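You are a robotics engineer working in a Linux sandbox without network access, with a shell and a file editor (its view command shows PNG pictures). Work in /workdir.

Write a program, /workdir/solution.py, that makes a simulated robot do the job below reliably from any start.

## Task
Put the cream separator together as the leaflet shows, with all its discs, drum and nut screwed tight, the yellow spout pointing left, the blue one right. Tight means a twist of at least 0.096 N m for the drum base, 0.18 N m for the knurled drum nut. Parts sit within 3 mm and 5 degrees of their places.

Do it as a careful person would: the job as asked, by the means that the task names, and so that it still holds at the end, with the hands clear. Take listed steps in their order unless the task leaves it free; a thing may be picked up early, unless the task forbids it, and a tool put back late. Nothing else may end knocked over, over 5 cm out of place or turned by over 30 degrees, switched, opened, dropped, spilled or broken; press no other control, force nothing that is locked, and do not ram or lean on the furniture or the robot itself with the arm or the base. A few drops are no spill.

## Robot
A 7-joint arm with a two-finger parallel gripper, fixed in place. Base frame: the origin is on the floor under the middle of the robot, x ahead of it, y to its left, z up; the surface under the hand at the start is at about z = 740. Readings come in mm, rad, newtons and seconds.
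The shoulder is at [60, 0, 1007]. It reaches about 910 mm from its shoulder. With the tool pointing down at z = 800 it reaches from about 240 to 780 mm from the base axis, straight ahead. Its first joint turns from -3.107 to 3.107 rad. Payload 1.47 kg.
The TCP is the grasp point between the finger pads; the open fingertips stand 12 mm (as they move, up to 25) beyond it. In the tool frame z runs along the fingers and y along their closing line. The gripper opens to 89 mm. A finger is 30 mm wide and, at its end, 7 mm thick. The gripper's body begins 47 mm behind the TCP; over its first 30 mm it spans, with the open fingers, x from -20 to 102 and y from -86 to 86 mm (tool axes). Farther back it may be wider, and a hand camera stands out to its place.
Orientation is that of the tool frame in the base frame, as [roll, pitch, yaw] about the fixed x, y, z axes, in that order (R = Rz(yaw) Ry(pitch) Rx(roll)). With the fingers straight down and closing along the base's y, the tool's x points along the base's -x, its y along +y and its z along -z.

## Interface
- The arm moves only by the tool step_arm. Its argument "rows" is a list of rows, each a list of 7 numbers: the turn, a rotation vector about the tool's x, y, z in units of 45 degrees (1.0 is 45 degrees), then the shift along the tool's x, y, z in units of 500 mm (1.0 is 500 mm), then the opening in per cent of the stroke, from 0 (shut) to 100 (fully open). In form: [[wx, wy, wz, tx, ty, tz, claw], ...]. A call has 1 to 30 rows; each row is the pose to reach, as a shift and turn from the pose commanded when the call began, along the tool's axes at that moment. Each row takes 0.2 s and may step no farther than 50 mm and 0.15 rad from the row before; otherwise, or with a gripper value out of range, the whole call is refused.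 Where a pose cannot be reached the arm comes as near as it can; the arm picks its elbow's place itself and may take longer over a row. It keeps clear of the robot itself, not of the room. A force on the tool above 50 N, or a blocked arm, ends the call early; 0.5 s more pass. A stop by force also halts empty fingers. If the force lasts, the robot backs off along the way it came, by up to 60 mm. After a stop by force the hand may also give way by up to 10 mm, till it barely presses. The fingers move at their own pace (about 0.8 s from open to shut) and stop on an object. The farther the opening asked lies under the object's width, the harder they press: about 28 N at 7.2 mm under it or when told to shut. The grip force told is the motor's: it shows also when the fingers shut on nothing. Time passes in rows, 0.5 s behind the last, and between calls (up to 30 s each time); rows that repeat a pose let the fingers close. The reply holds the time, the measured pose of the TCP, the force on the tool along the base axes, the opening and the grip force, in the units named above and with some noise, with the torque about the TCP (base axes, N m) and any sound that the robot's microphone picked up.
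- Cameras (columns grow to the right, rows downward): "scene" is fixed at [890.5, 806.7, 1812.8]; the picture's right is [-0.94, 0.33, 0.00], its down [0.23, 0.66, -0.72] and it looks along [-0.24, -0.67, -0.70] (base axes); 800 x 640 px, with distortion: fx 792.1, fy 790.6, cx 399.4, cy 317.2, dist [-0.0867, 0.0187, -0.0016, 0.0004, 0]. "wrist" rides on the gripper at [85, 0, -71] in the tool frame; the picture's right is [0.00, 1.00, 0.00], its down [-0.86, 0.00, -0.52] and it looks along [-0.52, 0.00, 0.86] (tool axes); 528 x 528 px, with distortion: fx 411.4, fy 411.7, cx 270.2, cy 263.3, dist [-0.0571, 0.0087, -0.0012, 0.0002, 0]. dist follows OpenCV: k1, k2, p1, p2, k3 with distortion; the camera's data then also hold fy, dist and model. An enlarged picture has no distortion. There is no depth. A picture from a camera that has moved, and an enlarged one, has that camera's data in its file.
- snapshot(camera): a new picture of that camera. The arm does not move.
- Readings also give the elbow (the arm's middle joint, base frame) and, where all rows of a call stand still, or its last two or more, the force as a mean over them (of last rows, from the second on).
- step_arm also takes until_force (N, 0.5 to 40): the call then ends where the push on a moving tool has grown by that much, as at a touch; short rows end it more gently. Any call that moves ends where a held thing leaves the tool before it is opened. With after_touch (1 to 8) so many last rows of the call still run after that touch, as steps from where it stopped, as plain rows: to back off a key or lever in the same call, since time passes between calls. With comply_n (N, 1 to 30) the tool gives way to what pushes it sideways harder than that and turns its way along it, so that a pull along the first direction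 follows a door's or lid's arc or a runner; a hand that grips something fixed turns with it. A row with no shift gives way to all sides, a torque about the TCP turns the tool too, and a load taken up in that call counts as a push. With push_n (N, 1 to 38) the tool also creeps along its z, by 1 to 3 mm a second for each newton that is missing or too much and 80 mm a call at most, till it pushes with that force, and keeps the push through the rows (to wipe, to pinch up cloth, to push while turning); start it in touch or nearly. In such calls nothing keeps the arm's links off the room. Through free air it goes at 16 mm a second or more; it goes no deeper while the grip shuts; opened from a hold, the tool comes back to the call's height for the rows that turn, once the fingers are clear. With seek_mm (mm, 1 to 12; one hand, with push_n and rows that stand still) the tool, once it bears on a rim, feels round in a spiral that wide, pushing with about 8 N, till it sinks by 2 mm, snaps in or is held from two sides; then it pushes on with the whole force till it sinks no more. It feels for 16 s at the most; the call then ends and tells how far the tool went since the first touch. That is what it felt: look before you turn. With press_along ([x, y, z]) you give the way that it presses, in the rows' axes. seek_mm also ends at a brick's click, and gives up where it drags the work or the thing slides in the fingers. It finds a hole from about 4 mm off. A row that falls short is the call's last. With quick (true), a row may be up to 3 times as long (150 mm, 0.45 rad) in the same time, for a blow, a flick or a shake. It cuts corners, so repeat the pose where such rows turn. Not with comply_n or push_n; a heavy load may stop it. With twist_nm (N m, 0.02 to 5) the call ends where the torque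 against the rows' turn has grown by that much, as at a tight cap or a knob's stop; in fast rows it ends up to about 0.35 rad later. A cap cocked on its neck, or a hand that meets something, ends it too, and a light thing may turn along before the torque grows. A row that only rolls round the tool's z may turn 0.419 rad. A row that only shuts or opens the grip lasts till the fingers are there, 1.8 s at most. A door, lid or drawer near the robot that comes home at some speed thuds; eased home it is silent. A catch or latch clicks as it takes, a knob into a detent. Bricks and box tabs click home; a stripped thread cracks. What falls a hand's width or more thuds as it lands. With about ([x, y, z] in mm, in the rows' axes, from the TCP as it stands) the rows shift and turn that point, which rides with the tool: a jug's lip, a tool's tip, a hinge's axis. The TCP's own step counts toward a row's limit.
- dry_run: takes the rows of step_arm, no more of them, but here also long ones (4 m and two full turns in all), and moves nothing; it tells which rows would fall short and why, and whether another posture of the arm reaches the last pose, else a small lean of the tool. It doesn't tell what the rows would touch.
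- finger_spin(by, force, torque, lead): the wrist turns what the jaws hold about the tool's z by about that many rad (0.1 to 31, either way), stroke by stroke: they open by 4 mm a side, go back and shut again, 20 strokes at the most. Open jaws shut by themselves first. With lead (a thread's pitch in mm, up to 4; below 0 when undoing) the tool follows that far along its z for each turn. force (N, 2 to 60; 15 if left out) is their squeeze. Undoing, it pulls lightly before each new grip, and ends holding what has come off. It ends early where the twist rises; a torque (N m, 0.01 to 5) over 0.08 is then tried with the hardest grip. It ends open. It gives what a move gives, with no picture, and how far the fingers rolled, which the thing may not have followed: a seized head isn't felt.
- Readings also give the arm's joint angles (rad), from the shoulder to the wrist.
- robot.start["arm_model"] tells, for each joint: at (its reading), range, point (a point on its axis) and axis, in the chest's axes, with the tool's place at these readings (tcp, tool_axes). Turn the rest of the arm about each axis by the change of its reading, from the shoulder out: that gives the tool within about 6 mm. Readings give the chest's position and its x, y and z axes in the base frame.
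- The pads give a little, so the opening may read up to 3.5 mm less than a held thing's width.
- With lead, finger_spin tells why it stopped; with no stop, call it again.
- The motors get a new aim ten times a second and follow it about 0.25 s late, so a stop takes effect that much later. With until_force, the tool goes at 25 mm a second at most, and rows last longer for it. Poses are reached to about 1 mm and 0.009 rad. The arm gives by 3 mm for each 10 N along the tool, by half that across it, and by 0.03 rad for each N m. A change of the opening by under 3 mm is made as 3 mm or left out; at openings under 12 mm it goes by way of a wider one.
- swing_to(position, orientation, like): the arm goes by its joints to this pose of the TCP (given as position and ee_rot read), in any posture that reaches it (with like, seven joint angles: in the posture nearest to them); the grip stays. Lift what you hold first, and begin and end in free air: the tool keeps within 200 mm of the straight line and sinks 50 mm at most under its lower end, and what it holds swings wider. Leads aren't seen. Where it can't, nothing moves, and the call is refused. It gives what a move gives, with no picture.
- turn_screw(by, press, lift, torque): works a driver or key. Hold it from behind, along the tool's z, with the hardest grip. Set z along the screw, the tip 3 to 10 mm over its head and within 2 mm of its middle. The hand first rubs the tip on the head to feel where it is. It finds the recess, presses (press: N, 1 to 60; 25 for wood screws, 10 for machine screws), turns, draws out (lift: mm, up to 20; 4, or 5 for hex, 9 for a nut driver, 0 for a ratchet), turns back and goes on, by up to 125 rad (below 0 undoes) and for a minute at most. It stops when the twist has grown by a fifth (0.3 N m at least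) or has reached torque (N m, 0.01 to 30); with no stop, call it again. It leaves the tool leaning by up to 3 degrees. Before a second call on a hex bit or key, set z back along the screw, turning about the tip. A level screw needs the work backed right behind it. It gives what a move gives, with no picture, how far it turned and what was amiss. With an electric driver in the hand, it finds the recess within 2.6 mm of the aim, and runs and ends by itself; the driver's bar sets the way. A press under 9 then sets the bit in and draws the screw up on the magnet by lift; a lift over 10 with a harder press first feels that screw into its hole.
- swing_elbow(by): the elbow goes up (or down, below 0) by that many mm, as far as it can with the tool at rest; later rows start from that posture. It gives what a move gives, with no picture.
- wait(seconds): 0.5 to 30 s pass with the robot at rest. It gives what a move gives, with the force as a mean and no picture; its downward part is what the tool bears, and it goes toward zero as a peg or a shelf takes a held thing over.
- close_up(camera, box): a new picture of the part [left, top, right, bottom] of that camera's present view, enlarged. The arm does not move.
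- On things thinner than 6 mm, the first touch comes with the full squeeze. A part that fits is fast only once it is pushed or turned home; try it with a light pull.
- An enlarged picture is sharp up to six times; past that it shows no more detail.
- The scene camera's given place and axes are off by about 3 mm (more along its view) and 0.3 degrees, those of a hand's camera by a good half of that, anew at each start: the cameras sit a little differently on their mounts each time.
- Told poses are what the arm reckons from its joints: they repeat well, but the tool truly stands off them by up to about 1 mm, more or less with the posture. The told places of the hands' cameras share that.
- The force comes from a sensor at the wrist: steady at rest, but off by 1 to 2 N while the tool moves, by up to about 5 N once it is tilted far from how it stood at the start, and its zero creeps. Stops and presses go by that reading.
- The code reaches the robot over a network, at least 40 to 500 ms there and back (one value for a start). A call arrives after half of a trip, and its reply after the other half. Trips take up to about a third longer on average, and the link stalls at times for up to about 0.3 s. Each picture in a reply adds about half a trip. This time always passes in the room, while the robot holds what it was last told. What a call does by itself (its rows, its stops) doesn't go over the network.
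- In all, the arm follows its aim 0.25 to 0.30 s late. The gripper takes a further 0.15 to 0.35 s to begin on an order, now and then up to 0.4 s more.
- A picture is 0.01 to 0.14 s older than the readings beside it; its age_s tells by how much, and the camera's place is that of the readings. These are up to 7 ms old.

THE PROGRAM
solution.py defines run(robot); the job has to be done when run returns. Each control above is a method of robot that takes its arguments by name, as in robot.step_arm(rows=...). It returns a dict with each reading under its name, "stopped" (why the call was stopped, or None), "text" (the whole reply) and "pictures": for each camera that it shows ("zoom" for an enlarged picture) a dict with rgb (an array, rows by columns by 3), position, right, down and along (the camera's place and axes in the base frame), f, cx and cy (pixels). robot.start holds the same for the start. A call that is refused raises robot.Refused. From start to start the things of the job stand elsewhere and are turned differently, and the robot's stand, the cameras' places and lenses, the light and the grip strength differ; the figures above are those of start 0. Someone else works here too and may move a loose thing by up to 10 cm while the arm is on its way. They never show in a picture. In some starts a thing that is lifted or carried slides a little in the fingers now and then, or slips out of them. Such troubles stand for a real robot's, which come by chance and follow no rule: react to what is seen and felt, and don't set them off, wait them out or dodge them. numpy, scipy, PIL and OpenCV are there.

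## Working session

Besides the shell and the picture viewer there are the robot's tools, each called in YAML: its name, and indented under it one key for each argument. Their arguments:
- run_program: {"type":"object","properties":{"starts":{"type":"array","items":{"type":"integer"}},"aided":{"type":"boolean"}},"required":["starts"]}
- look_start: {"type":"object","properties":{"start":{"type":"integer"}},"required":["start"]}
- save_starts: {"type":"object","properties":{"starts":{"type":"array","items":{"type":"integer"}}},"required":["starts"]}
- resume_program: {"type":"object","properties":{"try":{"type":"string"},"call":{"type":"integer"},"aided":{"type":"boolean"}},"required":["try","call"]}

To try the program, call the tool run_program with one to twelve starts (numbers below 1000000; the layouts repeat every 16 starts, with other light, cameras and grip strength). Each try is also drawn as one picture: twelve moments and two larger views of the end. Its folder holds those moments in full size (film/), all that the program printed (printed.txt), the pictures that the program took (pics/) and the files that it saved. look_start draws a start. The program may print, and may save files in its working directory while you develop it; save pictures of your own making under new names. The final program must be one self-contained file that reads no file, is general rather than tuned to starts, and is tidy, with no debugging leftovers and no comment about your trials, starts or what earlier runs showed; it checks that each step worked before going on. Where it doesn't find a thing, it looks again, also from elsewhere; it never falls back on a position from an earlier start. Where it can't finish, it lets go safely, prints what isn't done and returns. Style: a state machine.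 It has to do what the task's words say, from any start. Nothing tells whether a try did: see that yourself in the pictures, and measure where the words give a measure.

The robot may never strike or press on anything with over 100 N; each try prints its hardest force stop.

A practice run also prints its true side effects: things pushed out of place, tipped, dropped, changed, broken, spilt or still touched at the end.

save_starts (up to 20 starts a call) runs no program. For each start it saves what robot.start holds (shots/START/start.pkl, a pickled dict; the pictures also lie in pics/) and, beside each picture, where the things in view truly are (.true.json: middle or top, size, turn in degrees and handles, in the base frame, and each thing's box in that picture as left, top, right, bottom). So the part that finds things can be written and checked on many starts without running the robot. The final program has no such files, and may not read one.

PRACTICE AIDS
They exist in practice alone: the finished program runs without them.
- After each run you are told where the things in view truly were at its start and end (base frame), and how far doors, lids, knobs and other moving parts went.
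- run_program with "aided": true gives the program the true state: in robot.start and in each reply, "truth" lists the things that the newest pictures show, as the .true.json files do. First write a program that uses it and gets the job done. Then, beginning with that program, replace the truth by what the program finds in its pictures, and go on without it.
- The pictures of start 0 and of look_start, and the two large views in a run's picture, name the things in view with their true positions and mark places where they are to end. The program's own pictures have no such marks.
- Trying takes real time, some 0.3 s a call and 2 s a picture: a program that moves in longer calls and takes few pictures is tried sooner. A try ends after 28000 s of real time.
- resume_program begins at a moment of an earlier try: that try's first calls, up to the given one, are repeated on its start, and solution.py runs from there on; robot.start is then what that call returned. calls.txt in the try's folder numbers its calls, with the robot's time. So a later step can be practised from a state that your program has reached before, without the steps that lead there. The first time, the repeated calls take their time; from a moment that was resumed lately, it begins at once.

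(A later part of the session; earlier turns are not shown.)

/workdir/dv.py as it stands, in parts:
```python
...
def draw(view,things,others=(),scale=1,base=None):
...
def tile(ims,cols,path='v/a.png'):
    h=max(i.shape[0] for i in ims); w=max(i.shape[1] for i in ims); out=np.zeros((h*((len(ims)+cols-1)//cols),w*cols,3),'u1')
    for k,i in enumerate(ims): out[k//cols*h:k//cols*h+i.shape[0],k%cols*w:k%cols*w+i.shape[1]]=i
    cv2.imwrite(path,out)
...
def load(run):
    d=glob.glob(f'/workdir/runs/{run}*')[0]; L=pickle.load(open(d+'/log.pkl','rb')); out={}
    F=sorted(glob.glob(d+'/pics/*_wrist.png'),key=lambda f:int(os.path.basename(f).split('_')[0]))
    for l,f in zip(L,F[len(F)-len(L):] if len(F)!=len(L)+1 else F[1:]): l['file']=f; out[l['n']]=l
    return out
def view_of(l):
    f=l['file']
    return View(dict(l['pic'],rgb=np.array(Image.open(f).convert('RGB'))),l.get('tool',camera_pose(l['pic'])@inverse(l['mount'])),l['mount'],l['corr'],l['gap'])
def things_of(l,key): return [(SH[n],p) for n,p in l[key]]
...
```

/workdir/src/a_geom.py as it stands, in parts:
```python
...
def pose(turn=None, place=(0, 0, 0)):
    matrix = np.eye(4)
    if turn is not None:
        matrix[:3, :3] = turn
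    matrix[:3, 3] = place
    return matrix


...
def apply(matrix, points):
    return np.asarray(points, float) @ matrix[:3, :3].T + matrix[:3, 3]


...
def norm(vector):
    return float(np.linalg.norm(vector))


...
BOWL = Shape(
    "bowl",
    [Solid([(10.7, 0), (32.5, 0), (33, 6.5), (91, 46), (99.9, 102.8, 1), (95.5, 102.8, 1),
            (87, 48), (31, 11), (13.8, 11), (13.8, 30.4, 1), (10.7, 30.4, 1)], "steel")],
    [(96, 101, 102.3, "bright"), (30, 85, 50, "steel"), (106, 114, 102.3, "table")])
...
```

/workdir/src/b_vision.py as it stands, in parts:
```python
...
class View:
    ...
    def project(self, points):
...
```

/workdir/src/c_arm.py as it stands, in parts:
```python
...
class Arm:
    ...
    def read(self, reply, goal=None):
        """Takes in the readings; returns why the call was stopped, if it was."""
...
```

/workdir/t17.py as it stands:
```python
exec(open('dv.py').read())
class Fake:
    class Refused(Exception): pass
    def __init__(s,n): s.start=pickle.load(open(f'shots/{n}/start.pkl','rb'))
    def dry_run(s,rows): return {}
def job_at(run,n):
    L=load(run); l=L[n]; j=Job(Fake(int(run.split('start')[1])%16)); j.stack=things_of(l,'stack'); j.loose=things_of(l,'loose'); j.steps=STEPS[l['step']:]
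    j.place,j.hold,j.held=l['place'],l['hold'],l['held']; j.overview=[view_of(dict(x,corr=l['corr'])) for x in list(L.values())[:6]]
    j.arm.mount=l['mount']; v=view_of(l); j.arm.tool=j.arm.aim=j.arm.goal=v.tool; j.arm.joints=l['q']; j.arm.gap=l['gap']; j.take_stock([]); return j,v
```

View /workdir/runs/031_start58/film.png

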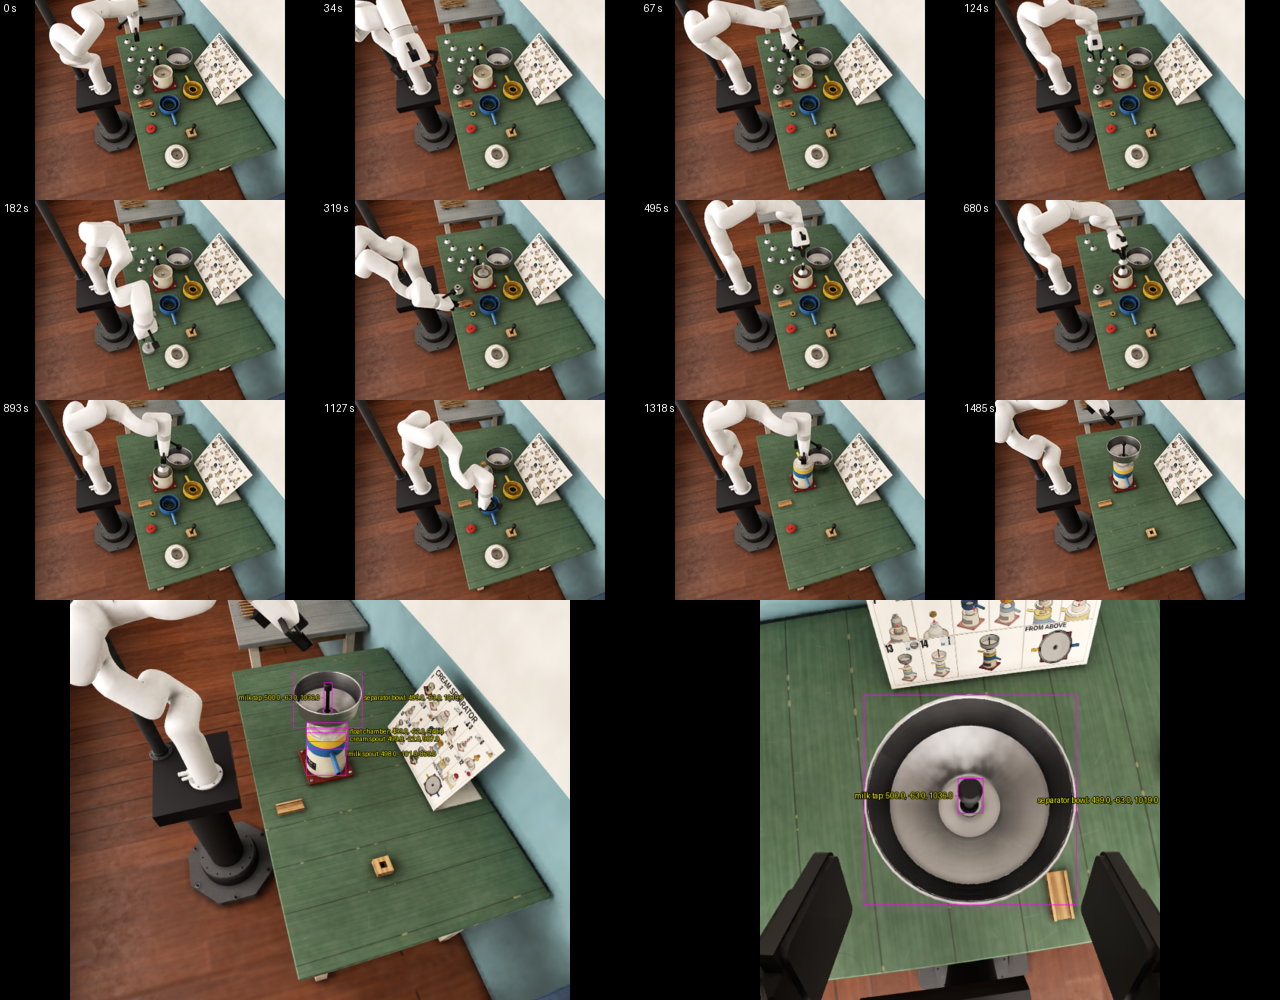

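```bash
cd /workdir && cat > t47.py <<'E'
import pickle,glob,sys,numpy as np,math
np.set_printoptions(precision=1,suppress=True,linewidth=200)
for r in sorted(sum((glob.glob('runs/%s*'%a) for a in sys.argv[1:]),[])):
    try: L=pickle.load(open(r+'/log.pkl','rb'))
    except Exception as e: continue
    last={}
    for l in L:
        for x in l['truth'] or []:
            if x['name']=='separator disc': continue
            last[x['name']]=x
    if 'drum base' not in last: continue
    c=np.array(last['drum base']['centre'])[:2]
    H=L[-1]['stack'][0][1]; 
    out=['%s h%.1f'%(r[5:],np.linalg.norm(H[:2,3]-c))]
    for n in ['rubber ring','disc cone','brass disc','drum cover','knurled drum nut','milk spout','cream spout','float chamber','float','separator bowl','milk tap']:
        if n not in last: out.append(n[:4]+' ?'); continue
        x=last[n]; p=np.array(x['centre'])
        d=p[:2]-c
        if 'spout' in n:
            a=math.radians(x['turn'] if 'turn' in x else x['yaw']); d=d-40*np.array([math.cos(a),math.sin(a)])
        out.append('%s %.1f/%.0f/%s'%(n.split()[-1][:4] if 'spout' not in n else n[:4],np.linalg.norm(d),p[2],x['tilt']))
    print(' '.join(out))
E
python3 -c "
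import pickle;L=pickle.load(open('/workdir/runs/031_start58/log.pkl','rb'));print(L[-1]['truth'][0])"; python3 t47.py 028 031
```

```text
{'name': 'rubber ring', 'centre': [498.0, -60.0, 840.0], 'size': [76.0, 76.0, 4.0], 'yaw': -61.0, 'tilt': 0, 'foot_top_z': [838.0, 842.0]}
```

```bash
cd /workdir && python3 t47.py 028 031; python3 -c "
import pickle;L=pickle.load(open('/workdir/runs/031_start58/log.pkl','rb'));print([x['name'] for x in L[-1]['truth']]); print({x['name'] for l in L for x in l['truth'] or []})"; ls runs/031_start58; cat runs/031_start58/printed.txt | head
```

```text
['rubber ring', 'disc cone', 'separator disc', 'separator disc', 'separator disc', 'separator disc', 'separator disc', 'separator disc', 'separator disc', 'brass disc', 'drum cover', 'milk spout', 'cream spout', 'float chamber', 'float', 'separator bowl']
{'separator disc', 'milk spout', 'brass disc', 'rubber ring', 'float chamber', 'separator bowl', 'drum cover', 'float', 'disc cone', 'cream spout'}
calls.txt
film
film.png
log.pkl
out.txt
pics
printed.txt
res.txt
solution.py
blue spout: it does not sit in its place
The separator is put together.
```

```bash
cd /workdir && cat > t47.py <<'E'
import pickle,glob,sys,numpy as np,math
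np.set_printoptions(precision=1,suppress=True,linewidth=200)
for r in sorted(sum((glob.glob('runs/%s*'%a) for a in sys.argv[1:]),[])):
    try: L=pickle.load(open(r+'/log.pkl','rb'))
    except Exception as e: continue
    T=L[-1]['truth']
    if not T: continue
    last={x['name']:x for x in T}
    H=L[-1]['stack'][0][1]; c=H[:2,3]
    out=['%s %s'%(r[5:].replace('_start',' '),c)]
    D=[x for x in T if x['name']=='separator disc']
    out.append('discs %.1f %s'%(max(np.linalg.norm(np.array(x['centre'][:2])-c) for x in D), max(x['centre'][2] for x in D)))
    for n in ['rubber ring','disc cone','brass disc','drum cover','milk spout','cream spout','float chamber','float','separator bowl']:
        if n not in last: out.append(n[:4]+' ?'); continue
        x=last[n]; p=np.array(x['centre'])
        d=p[:2]-c
        if 'spout' in n:
            a=math.radians(x['yaw']); d=d-40*np.array([math.cos(a),math.sin(a)])
        out.append('%s %.1f/%.0f%s'%(n.split()[-1][:2] if 'spout' not in n else n[:2],np.linalg.norm(d),p[2],'t%d'%x['tilt'] if x['tilt'] else ''))
    print(' '.join(out))
E
python3 t47.py 028 031
```

```text
028 32 [ 415.9 -288.2] discs 0.8 886.0 ri 0.9/840 co 0.8/878 di 1.4/896 co 0.8/880 mi 1.6/869 cr 2.1/907 ch 1.4/948 fl 1.4/953 bo 0.2/1019
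028 33 [ 598.2 -110. ] discs 1.0 886.0 ri 0.8/840 co 0.2/878 di 0.2/896 co 0.2/880 mi 1.3/869 cr 0.8/907 ch 0.8/948 fl 1.3/953 bo 1.3/1019
028 34 [598.4  39.7] discs 550.3 752.0 ri 176.0/788t25 co 130.3/773 di 344.3/758 co 180.3/778 mi 163.0/764 cr 267.4/760 ch 520.7/767 fl 397.2/754 bo 364.5/791
028 35 [548.2  40.1] discs 1.1 886.0 ri 1.1/840 co 0.2/878 di 1.1/896 co 1.1/880 mi 0.8/869 cr 0.8/907 ch 1.4/948 fl 1.8/953 bo 1.4/1019
028 36 [548.1  90. ] discs 1.0 886.0 ri 0.1/840 co 0.1/878 di 0.9/896 co 0.1/880 mi 0.9/869 cr 0.9/907 ch 0.9/948 fl 1.9/953 bo 1.3/1019
028 38 [498.  -10.5] discs 0.5 882.0 ri 0.5/840 co 0.5/878 di 1.1/896 co 1.1/880 mi 1.1/869 cr 1.1/907 ch 1.1/948 fl 1.1/953 bo 1.1/1019
028 39 [547.9  39.8] discs 0.8 886.0 ri 1.1/840 co 0.2/878 di 0.2/896 co 0.8/880 mi 1.1/869 cr 1.1/907 ch 1.6/948 fl 1.6/953 bo 1.6/1019
028 46 [547.9 -60. ] discs 1.0 886.0 ri 0.1/840 co 0.1/878 di 0.1/896 co 0.1/880 mi 1.1/869 cr 1.0/907 ch 2.2/948 fl 2.2/953 bo 1.4/1019
031 47 [497.8 -10.2] discs 0.9 886.0 ri 0.8/840 co 0.2/878 di 0.2/896 co 0.2/880 mi 2.3/869 cr 1.2/907 ch 1.5/948 fl 1.5/953 bo 0.9/1019
031 48 [ 415.9 -288.4] discs 0.5 886.0 ri 0.6/840 co 0.5/878 di 0.6/896 co 0.5/880 mi 0.5/869 cr 1.5/907 ch 2.6/948 fl 1.8/953 bo 1.8/1019
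031 49 [ 597.8 -109.7] discs 1.3 886.0 ri 0.4/840 co 1.3/878 di 0.4/896 co 0.4/880 mi 0.4/869 cr 1.8/907 ch 1.3/948 fl 1.2/953 bo 0.4/1019
031 50 [598.   39.4] discs 1.1 886.0 ri 0.6/840 co 0.6/878 di 1.1/896 co 1.1/880 mi 1.1/869 cr 1.1/907 ch 1.1/948 fl 2.0/953 bo 1.1/1019
031 51 [548.   39.9] discs 1.0 886.0 ri 0.1/840 co 0.1/878 di 0.1/896 co 0.1/880 mi 0.9/869 cr 1.3/907 ch 0.1/948 fl 1.0/953 bo 0.1/1019
031 52 [548.1  89.9] discs 0.9 886.0 ri 0.1/840 co 0.1/878 di 0.1/896 co 0.1/880 mi 0.9/869 cr 0.9/907 ch 0.1/948 fl 0.9/953 bo 1.1/1019
031 53 [499.  -10.2] discs 1.1 886.0 ri 1.1/840 co 1.1/878 di 0.2/896 co 1.1/880 mi 0.2/869 cr 0.2/907 ch 0.8/948 fl 0.2/953 bo 0.8/1019
031 54 [499.1 -10.6] discs 1.2 886.0 ri 0.6/840 co 1.1/878 di 1.2/896 co 1.1/880 mi 0.4/869 cr 0.4/907 ch 1.1/948 fl 1.1/953 bo 1.1/1019
031 55 [547.5  40.4] discs 0.6 886.0 ri 0.6/840 co 0.6/878 di 0.6/896 co 0.6/880 mi 1.5/869 cr 1.6/907 ch 0.8/948 fl 0.8/953 bo 0.8/1019
031 56 [547.8  90.1] discs 1.2 886.0 ri 0.2/840 co 0.2/878 di 1.2/896 co 0.2/880 mi 2.2/869 cr 1.2/907 ch 2.5/948 fl 2.5/953 bo 3.0/1019
031 57 [547.8 -10.3] discs 0.7 886.0 ri 0.4/840 co 0.4/878 di 0.4/896 co 0.4/880 mi 1.2/869 cr 1.2/907 ch 1.2/948 fl 1.2/953 bo 0.4/1019
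031 58 [498.  -60.1] discs 1.0 886.0 ri 0.1/840 co 0.1/878 di 1.0/896 co 0.1/880 mi 0.9/869 cr 2.5/907 ch 2.1/948 fl 2.1/953 bo 3.0/1019
```

```bash
cd /workdir && python3 - <<'E'
import pickle,numpy as np,math
np.set_printoptions(precision=1,suppress=True,linewidth=200)
L=pickle.load(open('runs/028_start38/log.pkl','rb'))
print(sorted(x['centre'][2] for x in L[-1]['truth'] if x['name']=='separator disc'))
print([x['centre'] for x in L[0]['truth'] if x['name']=='separator disc'])
for r in ['031_start56','031_start58','031_start48','028_start46']:
    L=pickle.load(open('runs/%s/log.pkl'%r,'rb')); c=L[-1]['stack'][0][1][:2,3]
    print(r)
    for l in L:
        if l['step']>=13 and l['state'] in('check','put_on'):
            o=[]
            for x in l['truth']:
                if x['name'] in('milk spout','cream spout','float chamber','separator bowl'):
                    d=np.array(x['centre'][:2])-c
                    if 'spout' in x['name']: a=math.radians(x['yaw']); d=d-40*np.array([math.cos(a),math.sin(a)])
                    if np.linalg.norm(d)<20: o.append('%s %s'%(x['name'][:3],d))
            print(' ',l['n'],l['step'],l['state'],' '.join(o))
E
grep -h "stack shift\|PUT_ON\|CHECK\|lower" runs/031_start56/out.txt | tail -42 | sed 's/  */ /g'
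```

```text
[861.0, 865.0, 869.0, 874.0, 878.0, 882.0]
[[314.0, 157.0, 752.0], [303.0, 288.0, 752.0], [306.0, 389.0, 752.0], [418.0, 257.0, 752.0], [417.0, 351.0, 752.0], [467.0, 464.0, 752.0], [596.0, 131.0, 752.0]]
031_start56
  662 13 put_on mil [-0.8  0.9]
  672 13 check mil [ 2.2 -0.1]
  694 14 put_on mil [ 2.2 -0.1] cre [-0.8 -0.1]
  704 14 check mil [ 2.2 -0.1] cre [ 2.2 -0.1]
  726 15 put_on mil [ 2.2 -0.1] cre [ 2.2 -0.1] flo [ 0.2 -0.1]
  736 15 check mil [ 2.2 -0.1] cre [ 1.2 -0.1] flo [ 1.2 -0.1]
  758 16 put_on mil [ 2.2 -0.1] cre [ 1.2 -0.1] flo [ 1.2 -0.1]
  768 16 check mil [ 2.2 -0.1] cre [ 1.2 -0.1] flo [ 1.2 -0.1]
  790 17 put_on mil [ 2.2 -0.1] cre [ 1.2 -0.1] flo [ 1.2 -0.1] sep [ 1.2 -2.1]
  800 17 check mil [ 2.2 -0.1] cre [ 1.2 -0.1] flo [ 2.2 -1.1] sep [ 2.2 -2.1]
  822 18 put_on mil [ 2.2 -0.1] cre [ 1.2 -0.1] flo [ 2.2 -1.1] sep [ 2.2 -2.1]
  833 18 check mil [ 2.2 -0.1] cre [ 1.2 -0.1] flo [ 2.2 -1.1] sep [ 2.2 -2.1]
031_start58
  558 13 put_on mil [ 1.  -0.9]
  569 13 check mil [ 1.2 -1. ]
  573 13 check mil [ 1.2 -1. ]
  578 13 check mil [ 1.2 -1. ]
  600 13 put_on mil [-0.   0.1]
  610 13 check mil [-0.  -0.9]
  631 14 put_on mil [-0.  -0.9] cre [0.7 1.1]
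  641 14 check mil [-0.  -0.9] cre [ 1.7 -0.9]
  662 15 put_on mil [-0.  -0.9] cre [ 1.7 -0.9] flo [-0.   0.1]
  672 15 check mil [-0.  -0.9] cre [ 1.7 -0.9] flo [2.  0.1]
  693 16 put_on mil [-0.  -0.9] cre [ 1.7 -0.9] flo [2.  0.1]
  703 16 check mil [-0.  -0.9] cre [ 1.7 -0.9] flo [2.  0.1]
  725 17 put_on mil [-0.  -0.9] cre [ 1.7 -0.9] flo [2.  0.1] sep [ 1.  -0.9]
  735 17 check mil [-0.  -0.9] cre [ 1.7 -1.9] flo [ 1.  -1.9] sep [ 1.  -2.9]
  756 18 put_on mil [-0.  -0.9] cre [ 1.7 -1.9] flo [ 1.  -1.9] sep [ 1.  -2.9]
  768 18 check mil [-0.  -0.9] cre [ 1.7 -1.9] flo [ 1.  -1.9] sep [ 1.  -2.9]
031_start48
  585 13 put_on mil [-0.6  0.7]
  597 13 check mil [ 0.4 -0.3]
  619 14 put_on mil [ 0.4 -0.3] cre [-1.2 -0.8]
  629 14 check mil [ 0.4 -0.3] cre [ 0.8 -0.8]
  650 15 put_on mil [ 0.4 -0.3] cre [ 0.8 -0.8] flo [ 0.1 -0.6]
  660 15 check mil [ 0.4 -0.3] cre [ 0.8 -1.8] flo [ 2.1 -1.6]
  682 16 put_on mil [ 0.4 -0.3] cre [ 0.8 -1.8] flo [ 2.1 -1.6]
  692 16 check mil [ 0.4 -0.3] cre [ 0.8 -1.8] flo [ 2.1 -1.6]
  713 17 put_on mil [ 0.4 -0.3] cre [ 0.8 -1.8] flo [ 2.1 -1.6] sep [0.1 0.4]
  724 17 check mil [ 0.4 -0.3] cre [1.3 0.7] flo [2.1 1.4] sep [1.1 2.4]
  745 18 put_on mil [ 0.4 -0.3] cre [1.3 0.7] flo [2.1 1.4] sep [1.1 2.4]
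  757 18 check mil [ 0.4 -0.3] cre [1.3 0.7] flo [2.1 1.4] sep [1.1 1.4]
028_start46
  600 13 put_on mil [ 0.1 -1. ]
  610 13 check mil [1.1 0. ]
  631 14 put_on mil [1.1 0. ] cre [1.1 0. ]
  642 14 check mil [1.1 0. ] cre [2.1 0. ]
  663 15 put_on mil [1.1 0. ] cre [2.1 0. ] flo [1.1 0. ]
  673 15 check mil [1.1 0. ] cre [2.1 0. ] flo [3.1 0. ]
  695 16 put_on mil [1.1 0. ] cre [2.1 0. ] flo [3.1 0. ]
  705 16 check mil [1.1 0. ] cre [2.1 0. ] flo [3.1 0. ]
  726 17 put_on mil [1.1 0. ] cre [2.1 0. ] flo [3.1 0. ] sep [0.1 0. ]
  736 17 check mil [1.1 0. ] cre [0.1 1. ] flo [-0.9  2. ] sep [-0.9  1. ]
  757 18 put_on mil [1.1 0. ] cre [0.1 1. ] flo [-0.9  2. ] sep [-0.9  1. ]
  768 18 check mil [1.1 0. ] cre [0.1 1. ] flo [-0.9  2. ] sep [-0.9  1. ]
 1269 PUT_ON blue spout #658 q 
 1275 stack shift [ 0.5 -0.5 0.2]
 1281 lower free z 117.7 F [0.9 0. 0.1]
 1285 lower free z 103.5 F [ 0.3 -0.4 1.8]
 1288 CHECK blue spout #668 q 
 1293 stack shift [ 0.8 -0.1 0.6]
 1308 lower free z -0.1 F [ 0.8 -0.5 1.1]
 1315 PUT_ON yellow spout #689 q 
 1327 stack shift [ 2.1 -0.2 -0.5]
 1331 lower free z 158.3 F [ 1. -0.4 0.8]
 1334 lower free z 146.1 F [-0.4 -0.3 4.5]
 1338 CHECK yellow spout #700 q 
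 1343 stack shift [ 0. -0. 0.]
 1362 lower free z -0.2 F [ 0.7 -0.9 1. ]
 1368 PUT_ON float chamber #722 q 
 1376 stack shift [ 0.7 0.5 -0.3]
 1380 lower free z 193.2 F [ 0.9 -0.8 0.5]
 1383 lower free z 180.8 F [2. 0.2 5.1]
 1387 CHECK float chamber #732 q 
 1393 stack shift [1.2 0.3 0.5]
 1410 lower free z -0.4 F [ 0.9 -0.2 0.6]
 1417 PUT_ON float #754 q 
 1425 stack shift [ 1.2 0.5 -0.1]
 1428 lower free z 211.7 F [ 0.9 -0.5 1.3]
 1432 lower TOUCH z 198.4 F [ 0.9 -0.6 2.2]
 1436 CHECK float #764 q 
 1440 stack shift [1.5 0.6 0.1]
 1456 lower free z -0.9 F [ 0.8 -0.4 1. ]
 1464 PUT_ON bowl #786 q 
 1470 stack shift [0. 0. 0.]
 1473 lower free z 240.1 F [ 0.7 -0.1 -1. ]
 1477 lower free z 227.8 F [-0.2 0.9 4.4]
 1481 CHECK bowl #796 q 
 1488 stack shift [0.6 0.2 0.1]
 1506 lower free z 3.2 F [ 0.6 -0.5 1.5]
 1514 PUT_ON milk tap #818 q 
 1522 stack shift [ 2.5 -1.6 -0.2]
 1528 lower free z 261.0 F [0.7 0. 0.9]
 1532 lower free z 239.8 F [ 0.4 -0.5 1.2]
 1533 lower free z 234.0 F [-0.4 -0.2 6. ]
 1537 CHECK milk tap #829 q 
 1542 stack shift [ 2.4 -1.7 -0.3]
```

```bash
cd /workdir && for r in 031_start56:658:668 031_start56:689:700 031_start56:722:732 031_start56:786:796 031_start58:627:637 031_start58:658:668 031_start58:721:731; do IFS=: read a b c <<< "$r"; echo $r; awk -v b=$b -v c=$c '$1>b && $1<=c' runs/$a/res.txt; done; python3 - <<'E'
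import pickle,numpy as np,math
L=pickle.load(open('/workdir/runs/028_start38/log.pkl','rb'))
for l in L:
    if l['state']=='check' and 3<=l['step']<=11: print(l['n'],l['step'],sorted(x['centre'][2] for x in l['truth'] if x['name']=='separator disc'))
E
```

```text
031_start56:658:668
660 17 [] [0.17, 0.12, -0.0] [-2.0, -0.0, -3.0]
663 4 [] [0.13, -0.01, 0.1] [-4.0, 2.0, -2.0]
664 18 ['until_force'] [0.13, -0.01, 0.0] [0.0, -3.0, -2.0]
665 2 [] [-0.07, -0.31, -0.1] [0.0, -3.0, -2.0]
666 8 ['until_force'] [0.73, 0.09, 1.0] [-2.0, -6.0, -1.0]
667 3 [] [0.21, 0.07, -0.46] [6.0, -0.0, -0.0]
668 6 [] [0.11, -0.23, -0.16] [1.0, 5.0, -1.0]
031_start56:689:700
691 25 [] [-0.39, -0.06, -0.14] [-2.0, -3.0, -6.0]
692 14 [] [-0.01, 0.25, -0.87] [3.0, -2.0, -1.0]
695 2 [] [-0.11, 0.31, -0.63] [1.0, -1.0, -0.0]
696 9 ['until_force'] [0.29, 0.01, -0.73] [-0.0, 1.0, -1.0]
697 2 [] [0.19, 0.21, 0.27] [1.0, -1.0, -0.0]
698 8 ['until_force'] [-0.01, 0.01, 2.47] [-4.0, -3.0, -1.0]
699 3 [] [0.0, 0.0, 0.0] [1.0, -1.0, -0.0]
700 6 [] [0.0, -0.4, -2.1] [1.0, -1.0, -0.0]
031_start56:722:732
724 26 [] [-0.22, 0.01, -0.11] [-3.0, 2.0, -3.0]
727 4 [] [0.37, 0.05, 0.38] [-4.0, 2.0, -5.0]
728 2 ['until_force'] [0.47, 0.05, -0.32] [2.0, -4.0, 6.0]
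729 2 [] [0.47, -0.15, -0.32] [1.0, -4.0, 5.0]
730 8 ['until_force'] [0.57, -0.05, 2.78] [1.0, -2.0, -4.0]
731 3 [] [-0.1, 0.0, 0.0] [0.0, 0.0, 0.0]
732 6 [] [0.0, 0.1, -3.0] [0.0, 0.0, 0.0]
031_start56:786:796
788 20 [] [0.65, -0.61, 0.32] [-0.0, -0.0, 2.0]
791 2 [] [0.53, -0.48, -0.12] [-1.0, 6.0, 4.0]
792 2 ['until_force'] [0.13, -0.18, -0.22] [-1.0, 6.0, 2.0]
793 2 [] [0.13, 0.02, 0.68] [3.0, -4.0, 2.0]
794 8 ['until_force'] [-0.47, 0.92, 2.58] [2.0, -8.0, 4.0]
795 3 [] [0.4, -0.6, -0.4] [-2.0, -0.0, -2.0]
796 6 [] [0.4, -1.1, -2.4] [-2.0, 13.0, -2.0]
031_start58:627:637
629 17 [] [-0.32, 0.57, -0.49] [6.0, -2.0, -3.0]
632 2 [] [0.68, -0.11, 0.38] [3.0, 3.0, -3.0]
633 9 ['until_force'] [-0.52, -0.21, -0.22] [-3.0, -4.0, -3.0]
634 2 [] [-0.42, -0.21, -0.72] [-3.0, -2.0, -3.0]
635 8 ['until_force'] [0.88, -0.21, 2.78] [-0.0, -2.0, -3.0]
636 3 [] [-0.1, -0.1, 0.1] [-0.0, -1.0, -0.0]
637 6 [] [-0.9, 0.2, -3.1] [-0.0, -1.0, -0.0]
031_start58:658:668
660 25 [] [-0.58, 0.16, 0.45] [-2.0, -1.0, 3.0]
663 2 [] [-0.05, 0.29, -0.53] [-2.0, -0.0, 3.0]
664 2 ['until_force'] [0.05, 0.09, -0.43] [-2.0, 2.0, 3.0]
665 2 [] [0.05, 0.49, -0.33] [-2.0, -0.0, 3.0]
666 8 ['until_force'] [0.25, 0.29, 2.57] [1.0, -1.0, 2.0]
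667 3 [] [-0.5, -0.1, -2.8] [0.0, 0.0, 0.0]
668 6 [] [0.2, 0.1, 0.2] [0.0, 0.0, 0.0]
031_start58:721:731
723 19 [] [-0.2, -0.36, -0.14] [-0.0, -2.0, 7.0]
726 2 [] [-0.02, -0.29, -0.47] [2.0, 1.0, 2.0]
727 2 ['until_force'] [0.18, -0.19, -0.17] [3.0, 1.0, 2.0]
728 2 [] [0.28, -0.19, 0.23] [3.0, 1.0, 2.0]
729 8 ['until_force'] [0.28, 1.11, 2.53] [-16.0, -3.0, 2.0]
730 3 [] [-0.1, -0.2, 0.2] [2.0, 2.0, 2.0]
731 6 [] [-0.1, -1.7, -2.4] [9.0, -0.0, 2.0]
241 3 [752.0, 752.0, 752.0, 752.0, 752.0, 752.0, 861.0]
274 4 [752.0, 752.0, 752.0, 752.0, 861.0, 899.0]
278 4 [752.0, 752.0, 752.0, 752.0, 752.0, 861.0, 899.0]
283 4 [752.0, 752.0, 752.0, 752.0, 861.0, 899.0]
302 4 [752.0, 752.0, 752.0, 752.0, 752.0, 861.0, 865.0]
334 5 [752.0, 752.0, 752.0, 861.0, 865.0, 870.0]
366 6 [752.0, 752.0, 752.0, 861.0, 865.0, 870.0, 874.0]
399 7 [752.0, 861.0, 865.0, 870.0, 874.0, 878.0]
431 8 [861.0, 865.0, 869.0, 874.0, 878.0, 882.0]
463 9 [861.0, 865.0, 869.0, 874.0, 878.0, 882.0, 886.0]
496 10 [861.0, 865.0, 869.0, 873.0, 878.0, 882.0, 886.0]
528 11 [861.0, 865.0, 869.0, 873.0, 878.0, 882.0]
```

```bash
cd /workdir && for p in bowl chamber; do echo == $p; for f in runs/031_*/out.txt runs/028_*/out.txt; do awk -v p=$p '/^ *[0-9]+ [A-Z_]+ /{s=$2; q=$0} (s=="PUT_ON"||s=="CHECK") && q~p && /fit #/ && $4==p && !seen[s]++ {sub(/.*fit #[0-9]+ [a-z]+ /,""); printf "%s %s | ", substr(s,1,1), $0} END{print ""}' $f; done | sed 's/  */ /g; s/\[ /[/g; s/ rot [0-9.]*//g'; done
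```

```text
== bowl
P s0.88 v0.39 d[-0.2 -0.4 -0.4] lean 0.2 true [0.5 -0.4 2.1] tilt 0 | C s0.80 v1.00 d[-0.5 0.2 0. ] lean 0.1 true [0.6 -1.1 -0.1] tilt 0 | 
P s0.79 v0.38 d[-0.6 0.1 -0.2] lean 0.8 true [0.3 0.6 -0.6] tilt 3 | C s0.80 v1.00 d[-0.4 1.5 0.2] lean 0.1 true [1.6 1. -0.5] tilt 0 | 
P s0.90 v0.40 d[-0. 0. -0.2] lean 0.3 true [-0.4 -1.4 1.3] tilt 0 | C s0.86 v1.00 d[-0.5 0.8 -0. ] lean 0.0 true [0.7 -1.2 0.1] tilt 0 | 
P s0.87 v0.39 d[-0.1 -0. -0.4] lean 0.1 true [-0.3 1. 2.4] tilt 0 | C s0.88 v1.00 d[0.7 -1. 0.1] lean 0.1 true [0.3 1.6 0.1] tilt 0 | 
P s0.84 v0.44 d[-0.1 -0.2 -0.5] lean 0.3 true [0.2 -0.2 1.1] tilt 0 | C s0.84 v1.00 d[-1.4 0.9 -0.2] lean 0.2 true [1.2 -0.8 -0.1] tilt 0 | 
P s0.91 v0.39 d[-0.2 0.1 -0.4] lean 0.3 true [-0.5 0.6 1.7] tilt 0 | C s0.81 v1.00 d[-1.2 1.4 -0.1] lean 0.2 true [1. -0.5 -0.1] tilt 0 | 
P s0.88 v0.41 d[-0. 0.2 -0.2] lean 0.2 true [-1.7 -0.5 1.9] tilt 0 | C s0.79 v1.00 d[-1.1 1.5 -0.3] lean 0.1 true [-0. -1.3 0.1] tilt 0 | 
P s0.83 v0.41 d[-0.9 -1.4 -1.7] lean 0.3 true [-1.4 -1.4 0.7] tilt 0 | C s0.73 v1.00 d[0.1 0.3 0.1] lean 0.3 true [-1. -0.9 -1. ] tilt 0 | 
P s0.90 v0.41 d[-0. -0.3 -0.1] lean 0.3 true [0.9 0.1 1.3] tilt 1 | C s0.83 v1.00 d[-0.3 0.3 0.1] lean 0.2 true [0.7 0.4 -0.2] tilt 0 | 
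P s0.78 v0.37 d[-0.1 0. -0.3] lean 0.4 true [0.7 -1.7 0.9] tilt 1 | C s0.79 v1.00 d[0.7 -0.2 -0.2] lean 0.2 true [1.3 -1.8 0. ] tilt 0 | 
P s0.78 v0.43 d[0. -0.2 -0.1] lean 0.5 true [0.5 -0.2 2. ] tilt 0 | C s0.80 v1.00 d[-0.9 -0.8 -0.1] lean 0.0 true [1.1 1.1 -0. ] tilt 0 | 
P s0.78 v0.37 d[-0.1 0.7 0.3] lean 0.8 true [-0.2 -0.7 0.8] tilt 3 | C s0.82 v1.00 d[0.6 -3.5 -0. ] lean 0.1 true [0.4 0.6 0.2] tilt 0 | 
P s0.88 v0.40 d[0. 0.2 -0.1] lean 0.0 true [-0.1 -0.6 1.5] tilt 0 | C s0.78 v1.00 d[0.4 0.9 -0.2] lean 0.2 true [-0.3 -0.8 -0.1] tilt 0 | 
P s0.92 v0.40 d[0. 0.1 0. ] lean 0.2 true [0.1 -0. 1.6] tilt 0 | C s0.81 v1.00 d[0.1 0.4 -0.3] lean 0.0 true [0.7 -1.4 0.2] tilt 0 | 

P s0.89 v0.40 d[-0.1 -0.2 -0.5] lean 0.2 true [-0.4 -1.1 1.6] tilt 0 | C s0.82 v1.00 d[0.1 0.2 -0.1] lean 0.1 true [0.7 -1.4 0. ] tilt 0 | 
P s0.92 v0.40 d[-0.4 0.4 -0.9] lean 0.3 true [0.5 0.4 1.6] tilt 0 | C s0.77 v1.00 d[-1. 1.8 -0.2] lean 0.2 true [1.7 -0.9 0.1] tilt 0 | 
P s0.77 v0.40 d[-0.2 -0.1 -0.3] lean 0.2 true [0.1 0.4 2.3] tilt 0 | C s0.77 v1.00 d[-0.8 0.8 -0.2] lean 0.1 true [0.6 -0.3 0.1] tilt 0 | 
P s0.80 v0.38 d[-0. -0.3 -0.1] lean 0.1 true [0.3 0.4 0.6] tilt 1 | C s0.83 v1.00 d[0.2 0.1 -0.1] lean 0.0 true [0.9 1. 0.2] tilt 0 | 
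P s0.87 v0.42 d[0. -0.2 -0.2] lean 0.2 true [0.3 0.1 2.9] tilt 0 | C s0.87 v1.00 d[-1.1 0.2 0.2] lean 0.1 true [0.2 1. -0.1] tilt 0 | 
== chamber
P s0.63 v0.84 d[-0. 0. -0.] lean 0.1 true [0.4 -0.3 1.3] tilt 0 | C s0.80 v1.00 d[1.8 0.2 0.6] lean 0.1 true [-0.6 -0. -0. ] tilt 0 | 
P s0.66 v0.84 d[-0. -0. -0.] lean 0.0 true [-0.5 -0.1 0.6] tilt 1 | C s0.78 v1.00 d[2.4 -1.8 0.5] lean 0.1 true [-0.3 0.3 -0.2] tilt 0 | 
P s0.71 v0.82 d[-0. -0. 0.] lean 0.2 true [0. -0.2 0.7] tilt 0 | C s0.76 v1.00 d[0.9 -1.3 0.7] lean 0.1 true [0.3 -0. 0.1] tilt 0 | 
P s0.73 v0.83 d[0. -0. 0.] lean 0.2 true [0. -0. 1.7] tilt 0 | C s0.81 v1.00 d[1.5 -0.6 0.7] lean 0.1 true [-0.5 1.2 0.2] tilt 0 | 
P s0.70 v0.83 d[-0. -0. -0.1] lean 0.4 true [0.1 0.2 0.8] tilt 0 | C s0.81 v1.00 d[2.4 -1.1 0.4] lean 0.1 true [-0.4 0.2 0. ] tilt 0 | 
P s0.70 v0.82 d[-0. 0. -0.1] lean 0.2 true [-0.5 -0.2 1.3] tilt 1 | C s0.82 v1.00 d[2.4 0.7 0.5] lean 0.0 true [-0.5 -0.6 -0. ] tilt 0 | 
P s0.63 v0.84 d[-0. -0. -0.] lean 0.2 true [-0.7 0.7 1.3] tilt 0 | C s0.75 v1.00 d[2.6 1.3 -0. ] lean 0.1 true [-1.6 -0. 0.5] tilt 0 | 
P s0.60 v0.85 d[-0.1 -0. -0. ] lean 0.2 true [-1.1 0.1 0.4] tilt 0 | C s0.76 v1.00 d[0.3 -0.4 0.3] lean 0.1 true [-1.4 -0. -0.5] tilt 0 | 
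P s0.62 v0.83 d[0.1 -0. -0.2] lean 0.4 true [-0.2 -0.7 1.3] tilt 1 | C s0.74 v1.00 d[1.5 1.3 0.4] lean 0.1 true [-0. -0.6 0.2] tilt 0 | 
P s0.38 v0.82 d[0.2 0.1 -0.2] lean 0.2 true [0.3 0.1 -5. ] tilt 0 | C s0.82 v1.00 d[1.4 1. 0.5] lean 0.0 true [-0.1 -1. 0.1] tilt 0 | 
P s0.75 v0.83 d[-0. -0. 0.] lean 0.2 true [0.1 0.6 0.8] tilt 1 | C s0.81 v1.00 d[1.6 1.1 0.7] lean 0.1 true [0.5 -0.8 -0.1] tilt 0 | 
P s0.65 v0.85 d[-0. -0. 0.] lean 0.1 true [0.2 -0.1 1.5] tilt 0 | C s0.80 v1.00 d[2.6 -0.3 0.4] lean 0.1 true [-0.6 0.5 0.5] tilt 0 | 
P s0.61 v0.83 d[-0. -0. -0.] lean 0.3 true [0. 0. 1.2] tilt 1 | C s0.78 v1.00 d[2.1 -0.9 0.4] lean 0.1 true [-0.1 0.1 0.1] tilt 0 | 
P s0.65 v0.84 d[0. 0. -0.] lean 0.1 true [-0. 0.2 1.3] tilt 0 | C s0.76 v1.00 d[1.7 -1. 0.6] lean 0.1 true [0.1 0.9 0. ] tilt 0 | 

P s0.70 v0.85 d[0. -0. -0.1] lean 0.2 true [-0.5 0.4 1.2] tilt 0 | C s0.83 v1.00 d[1.1 -0.8 0.7] lean 0.1 true [-0.2 0.6 -0.1] tilt 0 | 
P s0.62 v0.84 d[0. -0. -0.1] lean 0.3 true [-0.1 -0.2 1.3] tilt 0 | C s0.75 v1.00 d[2. 0.9 0.6] lean 0.0 true [-0.1 -0.9 -0.1] tilt 0 | 
P s0.69 v0.84 d[-0. -0. -0.1] lean 0.2 true [-0.4 -0.1 1.1] tilt 0 | C s0.73 v1.00 d[0.8 0.7 0.4] lean 0.1 true [0.2 -0.2 0.2] tilt 0 | 
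P s0.64 v0.82 d[0. -0. -0.] lean 0.2 true [-0. -0.3 1.5] tilt 0 | C s0.77 v1.00 d[2. 0.3 0.8] lean 0.1 true [0.2 -0.1 -0. ] tilt 0 | 
P s0.72 v0.84 d[-0.1 0. -0. ] lean 0.2 true [0.1 0.2 1.5] tilt 0 | C s0.73 v1.00 d[3.1 0.6 0.5] lean 0.0 true [0. -0.6 0.3] tilt 0 | 
```

```bash
cd /workdir && cat dv.py | head -60; cat t24.py | head -60
```

```text
import pickle,glob,os,sys,time
for f in sorted(glob.glob('/workdir/src/[a-z]_*.py')): exec(compile(open(f).read(),f,'exec'))
np.set_printoptions(precision=2,suppress=True,linewidth=170)
MOUNT=pose(np.c_[[0,1,0],[-0.856,0,-0.517],[-0.517,0,0.856]],[85,0,-70.5])
def mount_of(l): return inverse(pose(l['R'],l['p']))@camera_pose(l['pic'])
def draw(view,things,others=(),scale=1,base=None):
    im=view.image[:,:,::-1].astype('u1') if base is None else base
    im=cv2.resize(im,None,fx=scale,fy=scale,interpolation=cv2.INTER_CUBIC)
    for sh,pl in things:
        _,px,n,_=view.outline(sh,pl,others)
        if len(px)==0: continue
        o,s=view.edge_offsets(px,n,2.0)
        for p,a,b in zip(px,o,s):
            cv2.circle(im,tuple((((p+.5)*scale-.5)*8).astype(int)),8,(0,255,0) if b*ramp(abs(a),1.8,.9)>.4 else (255,0,255),-1,cv2.LINE_AA,3)
    return im
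def tile(ims,cols,path='v/a.png'):
    h=max(i.shape[0] for i in ims); w=max(i.shape[1] for i in ims); out=np.zeros((h*((len(ims)+cols-1)//cols),w*cols,3),'u1')
    for k,i in enumerate(ims): out[k//cols*h:k//cols*h+i.shape[0],k%cols*w:k%cols*w+i.shape[1]]=i
    cv2.imwrite(path,out)
NAMES={'rubber ring':RING,'disc cone':CONE,'separator disc':DISC,'brass disc':BRASS,'drum cover':COVER,'milk spout':BLUE,'cream spout':YELLOW,'float chamber':CHAMBER,'float':FLOAT,'separator bowl':BOWL,'milk tap':TAP,'drum base':BASE,'knurled drum nut':NUT}
def true_xy(t):
    c=np.array(t['centre'][:2],float)
    if 'spout' in t['name']: c-=40*level(np.radians(t['yaw']))[:2]
    return c
import json
from PIL import Image
SH={s.name:s for s in [HOUSING,*NAMES.values()]}
def load(run):
    d=glob.glob(f'/workdir/runs/{run}*')[0]; L=pickle.load(open(d+'/log.pkl','rb')); out={}
    F=sorted(glob.glob(d+'/pics/*_wrist.png'),key=lambda f:int(os.path.basename(f).split('_')[0]))
    for l,f in zip(L,F[len(F)-len(L):] if len(F)!=len(L)+1 else F[1:]): l['file']=f; out[l['n']]=l
    return out
def view_of(l):
    f=l['file']
    return View(dict(l['pic'],rgb=np.array(Image.open(f).convert('RGB'))),l.get('tool',camera_pose(l['pic'])@inverse(l['mount'])),l['mount'],l['corr'],l['gap'])
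def things_of(l,key): return [(SH[n],p) for n,p in l[key]]
def part_of(l,v):
    st=STEPS[min(l['step'],18)]
    if l['state']=='check': return st.shape,l['stack'][0][1]@pose(rot((st.yaw or 0)*UP),st.seat*UP)
    return st.shape,(v.tool@inverse(l['hold']) if l['held'] else l['place'])
# bundle: corrections to the circles of each model from views at known heights
exec(open('t17.py').read())
RUNS=sys.argv[1].split(','); LS=[load(r) for r in RUNS]
for name in sys.argv[2:]:
    shape=globals()[name]; sol=shape.solids[0]; C=np.array(sol.circles,float); obs=[]
    for L in LS:
        for l in L.values():
            if l['step']>18 or STEPS[l['step']].shape is not shape or l['state'] not in('approach','take','check'): continue
            if shape is DISC and l['step'] not in (3,6,9): continue
            v=view_of(l); H=l['stack'][0][1]; st=things_of(l,'stack')
            if l['state']=='check': pl=H@pose(rot((STEPS[l['step']].yaw or 0)*UP),STEPS[l['step']].seat*UP); oth=st
            else:
                if lean(l['place'])>.05 or shape is RING: continue
                top=apply(l['place'],shape.top*UP); pl=pose(rot(heading(l['place'][:3,0])*UP),[*top[:2],H[2,3]+shape.stand[0]]); oth=st+things_of(l,'loose')
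            f=locate(v,shape,pl,grid(5,.5),spread(2,.3,.0001,.03*shape.keyed),oth)
            if f.support>.65: obs.append([v,f.place,oth,pl[2,3],l['state']])
    n=len(C); D=np.zeros((n,2))
    for it in range(4):
        N=2*n+3*len(obs); A=np.zeros((N,N)); b=np.zeros(N); cnt=np.zeros(n)
        A[range(2*n),range(2*n)]=1/.5**2; b[:2*n]=-D.ravel()/.5**2
        for k,(v,pl,oth,z0,_) in enumerate(obs):
            o=2*n+3*k; A[o,o]=A[o+1,o+1]=1/9; A[o+2,o+2]=1/.5**2; b[o+2]=(z0-pl[2,3])/.5**2
            a=np.arange(60)*math.pi/30; out=np.c_[np.cos(a),np.sin(a),0*a]
            for i,(r,z) in enumerate(C+D):
                ok=v.shows(apply(pl,out*C[i,0]+C[i,1]*UP),[(shape,pl),*oth])
                if ok.sum()<4: continue
                O=out[ok]@pl[:3,:3].T; P=apply(pl,out[ok]*r+z*UP); px=v.project(P); al=unit(v.project(P+.2*np.cross(UP,O))-px); nn=al[:,::-1]*[1,-1]
                off,s=v.edge_offsets(px,nn,2.0); d=lambda X:((v.project(P+.1*X)-px)*nn).sum(1)/.1
                Jm=np.zeros((len(P),N)); Jm[:,2*i]=d(O); Jm[:,2*i+1]=d(UP)
                for m in range(3): Jm[:,o+m]=d(np.eye(3)[m])
                w=s/(1+(off/.7)**2)/.5**2/5; A+=Jm.T@(Jm*w[:,None]); b+=Jm.T@(w*off); cnt[i]+=(s*ramp(abs(off),1.8,.9)).sum()
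        x=np.linalg.solve(A,b); D+=x[:2*n].reshape(n,2)
        for k,ob in enumerate(obs): ob[1]=shifted(ob[1],x[2*n+3*k:2*n+3*k+3])
    sd=np.sqrt(np.diag(np.linalg.inv(A)))[:2*n].reshape(n,2)
    print(name,len(obs),'dz table %.2f stack %.2f'%tuple(np.mean([o[1][2,3]-o[3] for o in obs if (o[4]=='check')==c] or [0]) for c in (0,1)))
    for c,d,s,k in zip(C,D,sd,cnt): print('   (%.1f,%.1f) %+.2f %+.2f  sd %.2f %.2f n%d'%(*c,*d,*s,k))
```

```bash
cd /workdir && rm -f v/a.png && cat > t48.py <<'E'
exec(open('dv.py').read())
ims=[]
for r in ['031_start50','031_start56']:
    L=load(r)
    for l in L.values():
        if l['step']==17 and l['state']=='check':
            v=view_of(l); t=[x for x in l['truth'] if x['name']=='separator bowl'][0]
            H=l['stack'][0][1]; pl=pose(None,[*t['centre'][:2],H[2,3]+227.9])
            im=draw(v,[(BOWL,pl)],things_of(l,'stack'),scale=3)
            c=(v.project(apply(pl,[0,0,80]))*3).astype(int)
            ims.append(im[max(0,c[1]-420):c[1]+380,max(0,c[0]-450):c[0]+450])
tile(ims,2)
E
python3 t48.py
```

```text
(no output)
```

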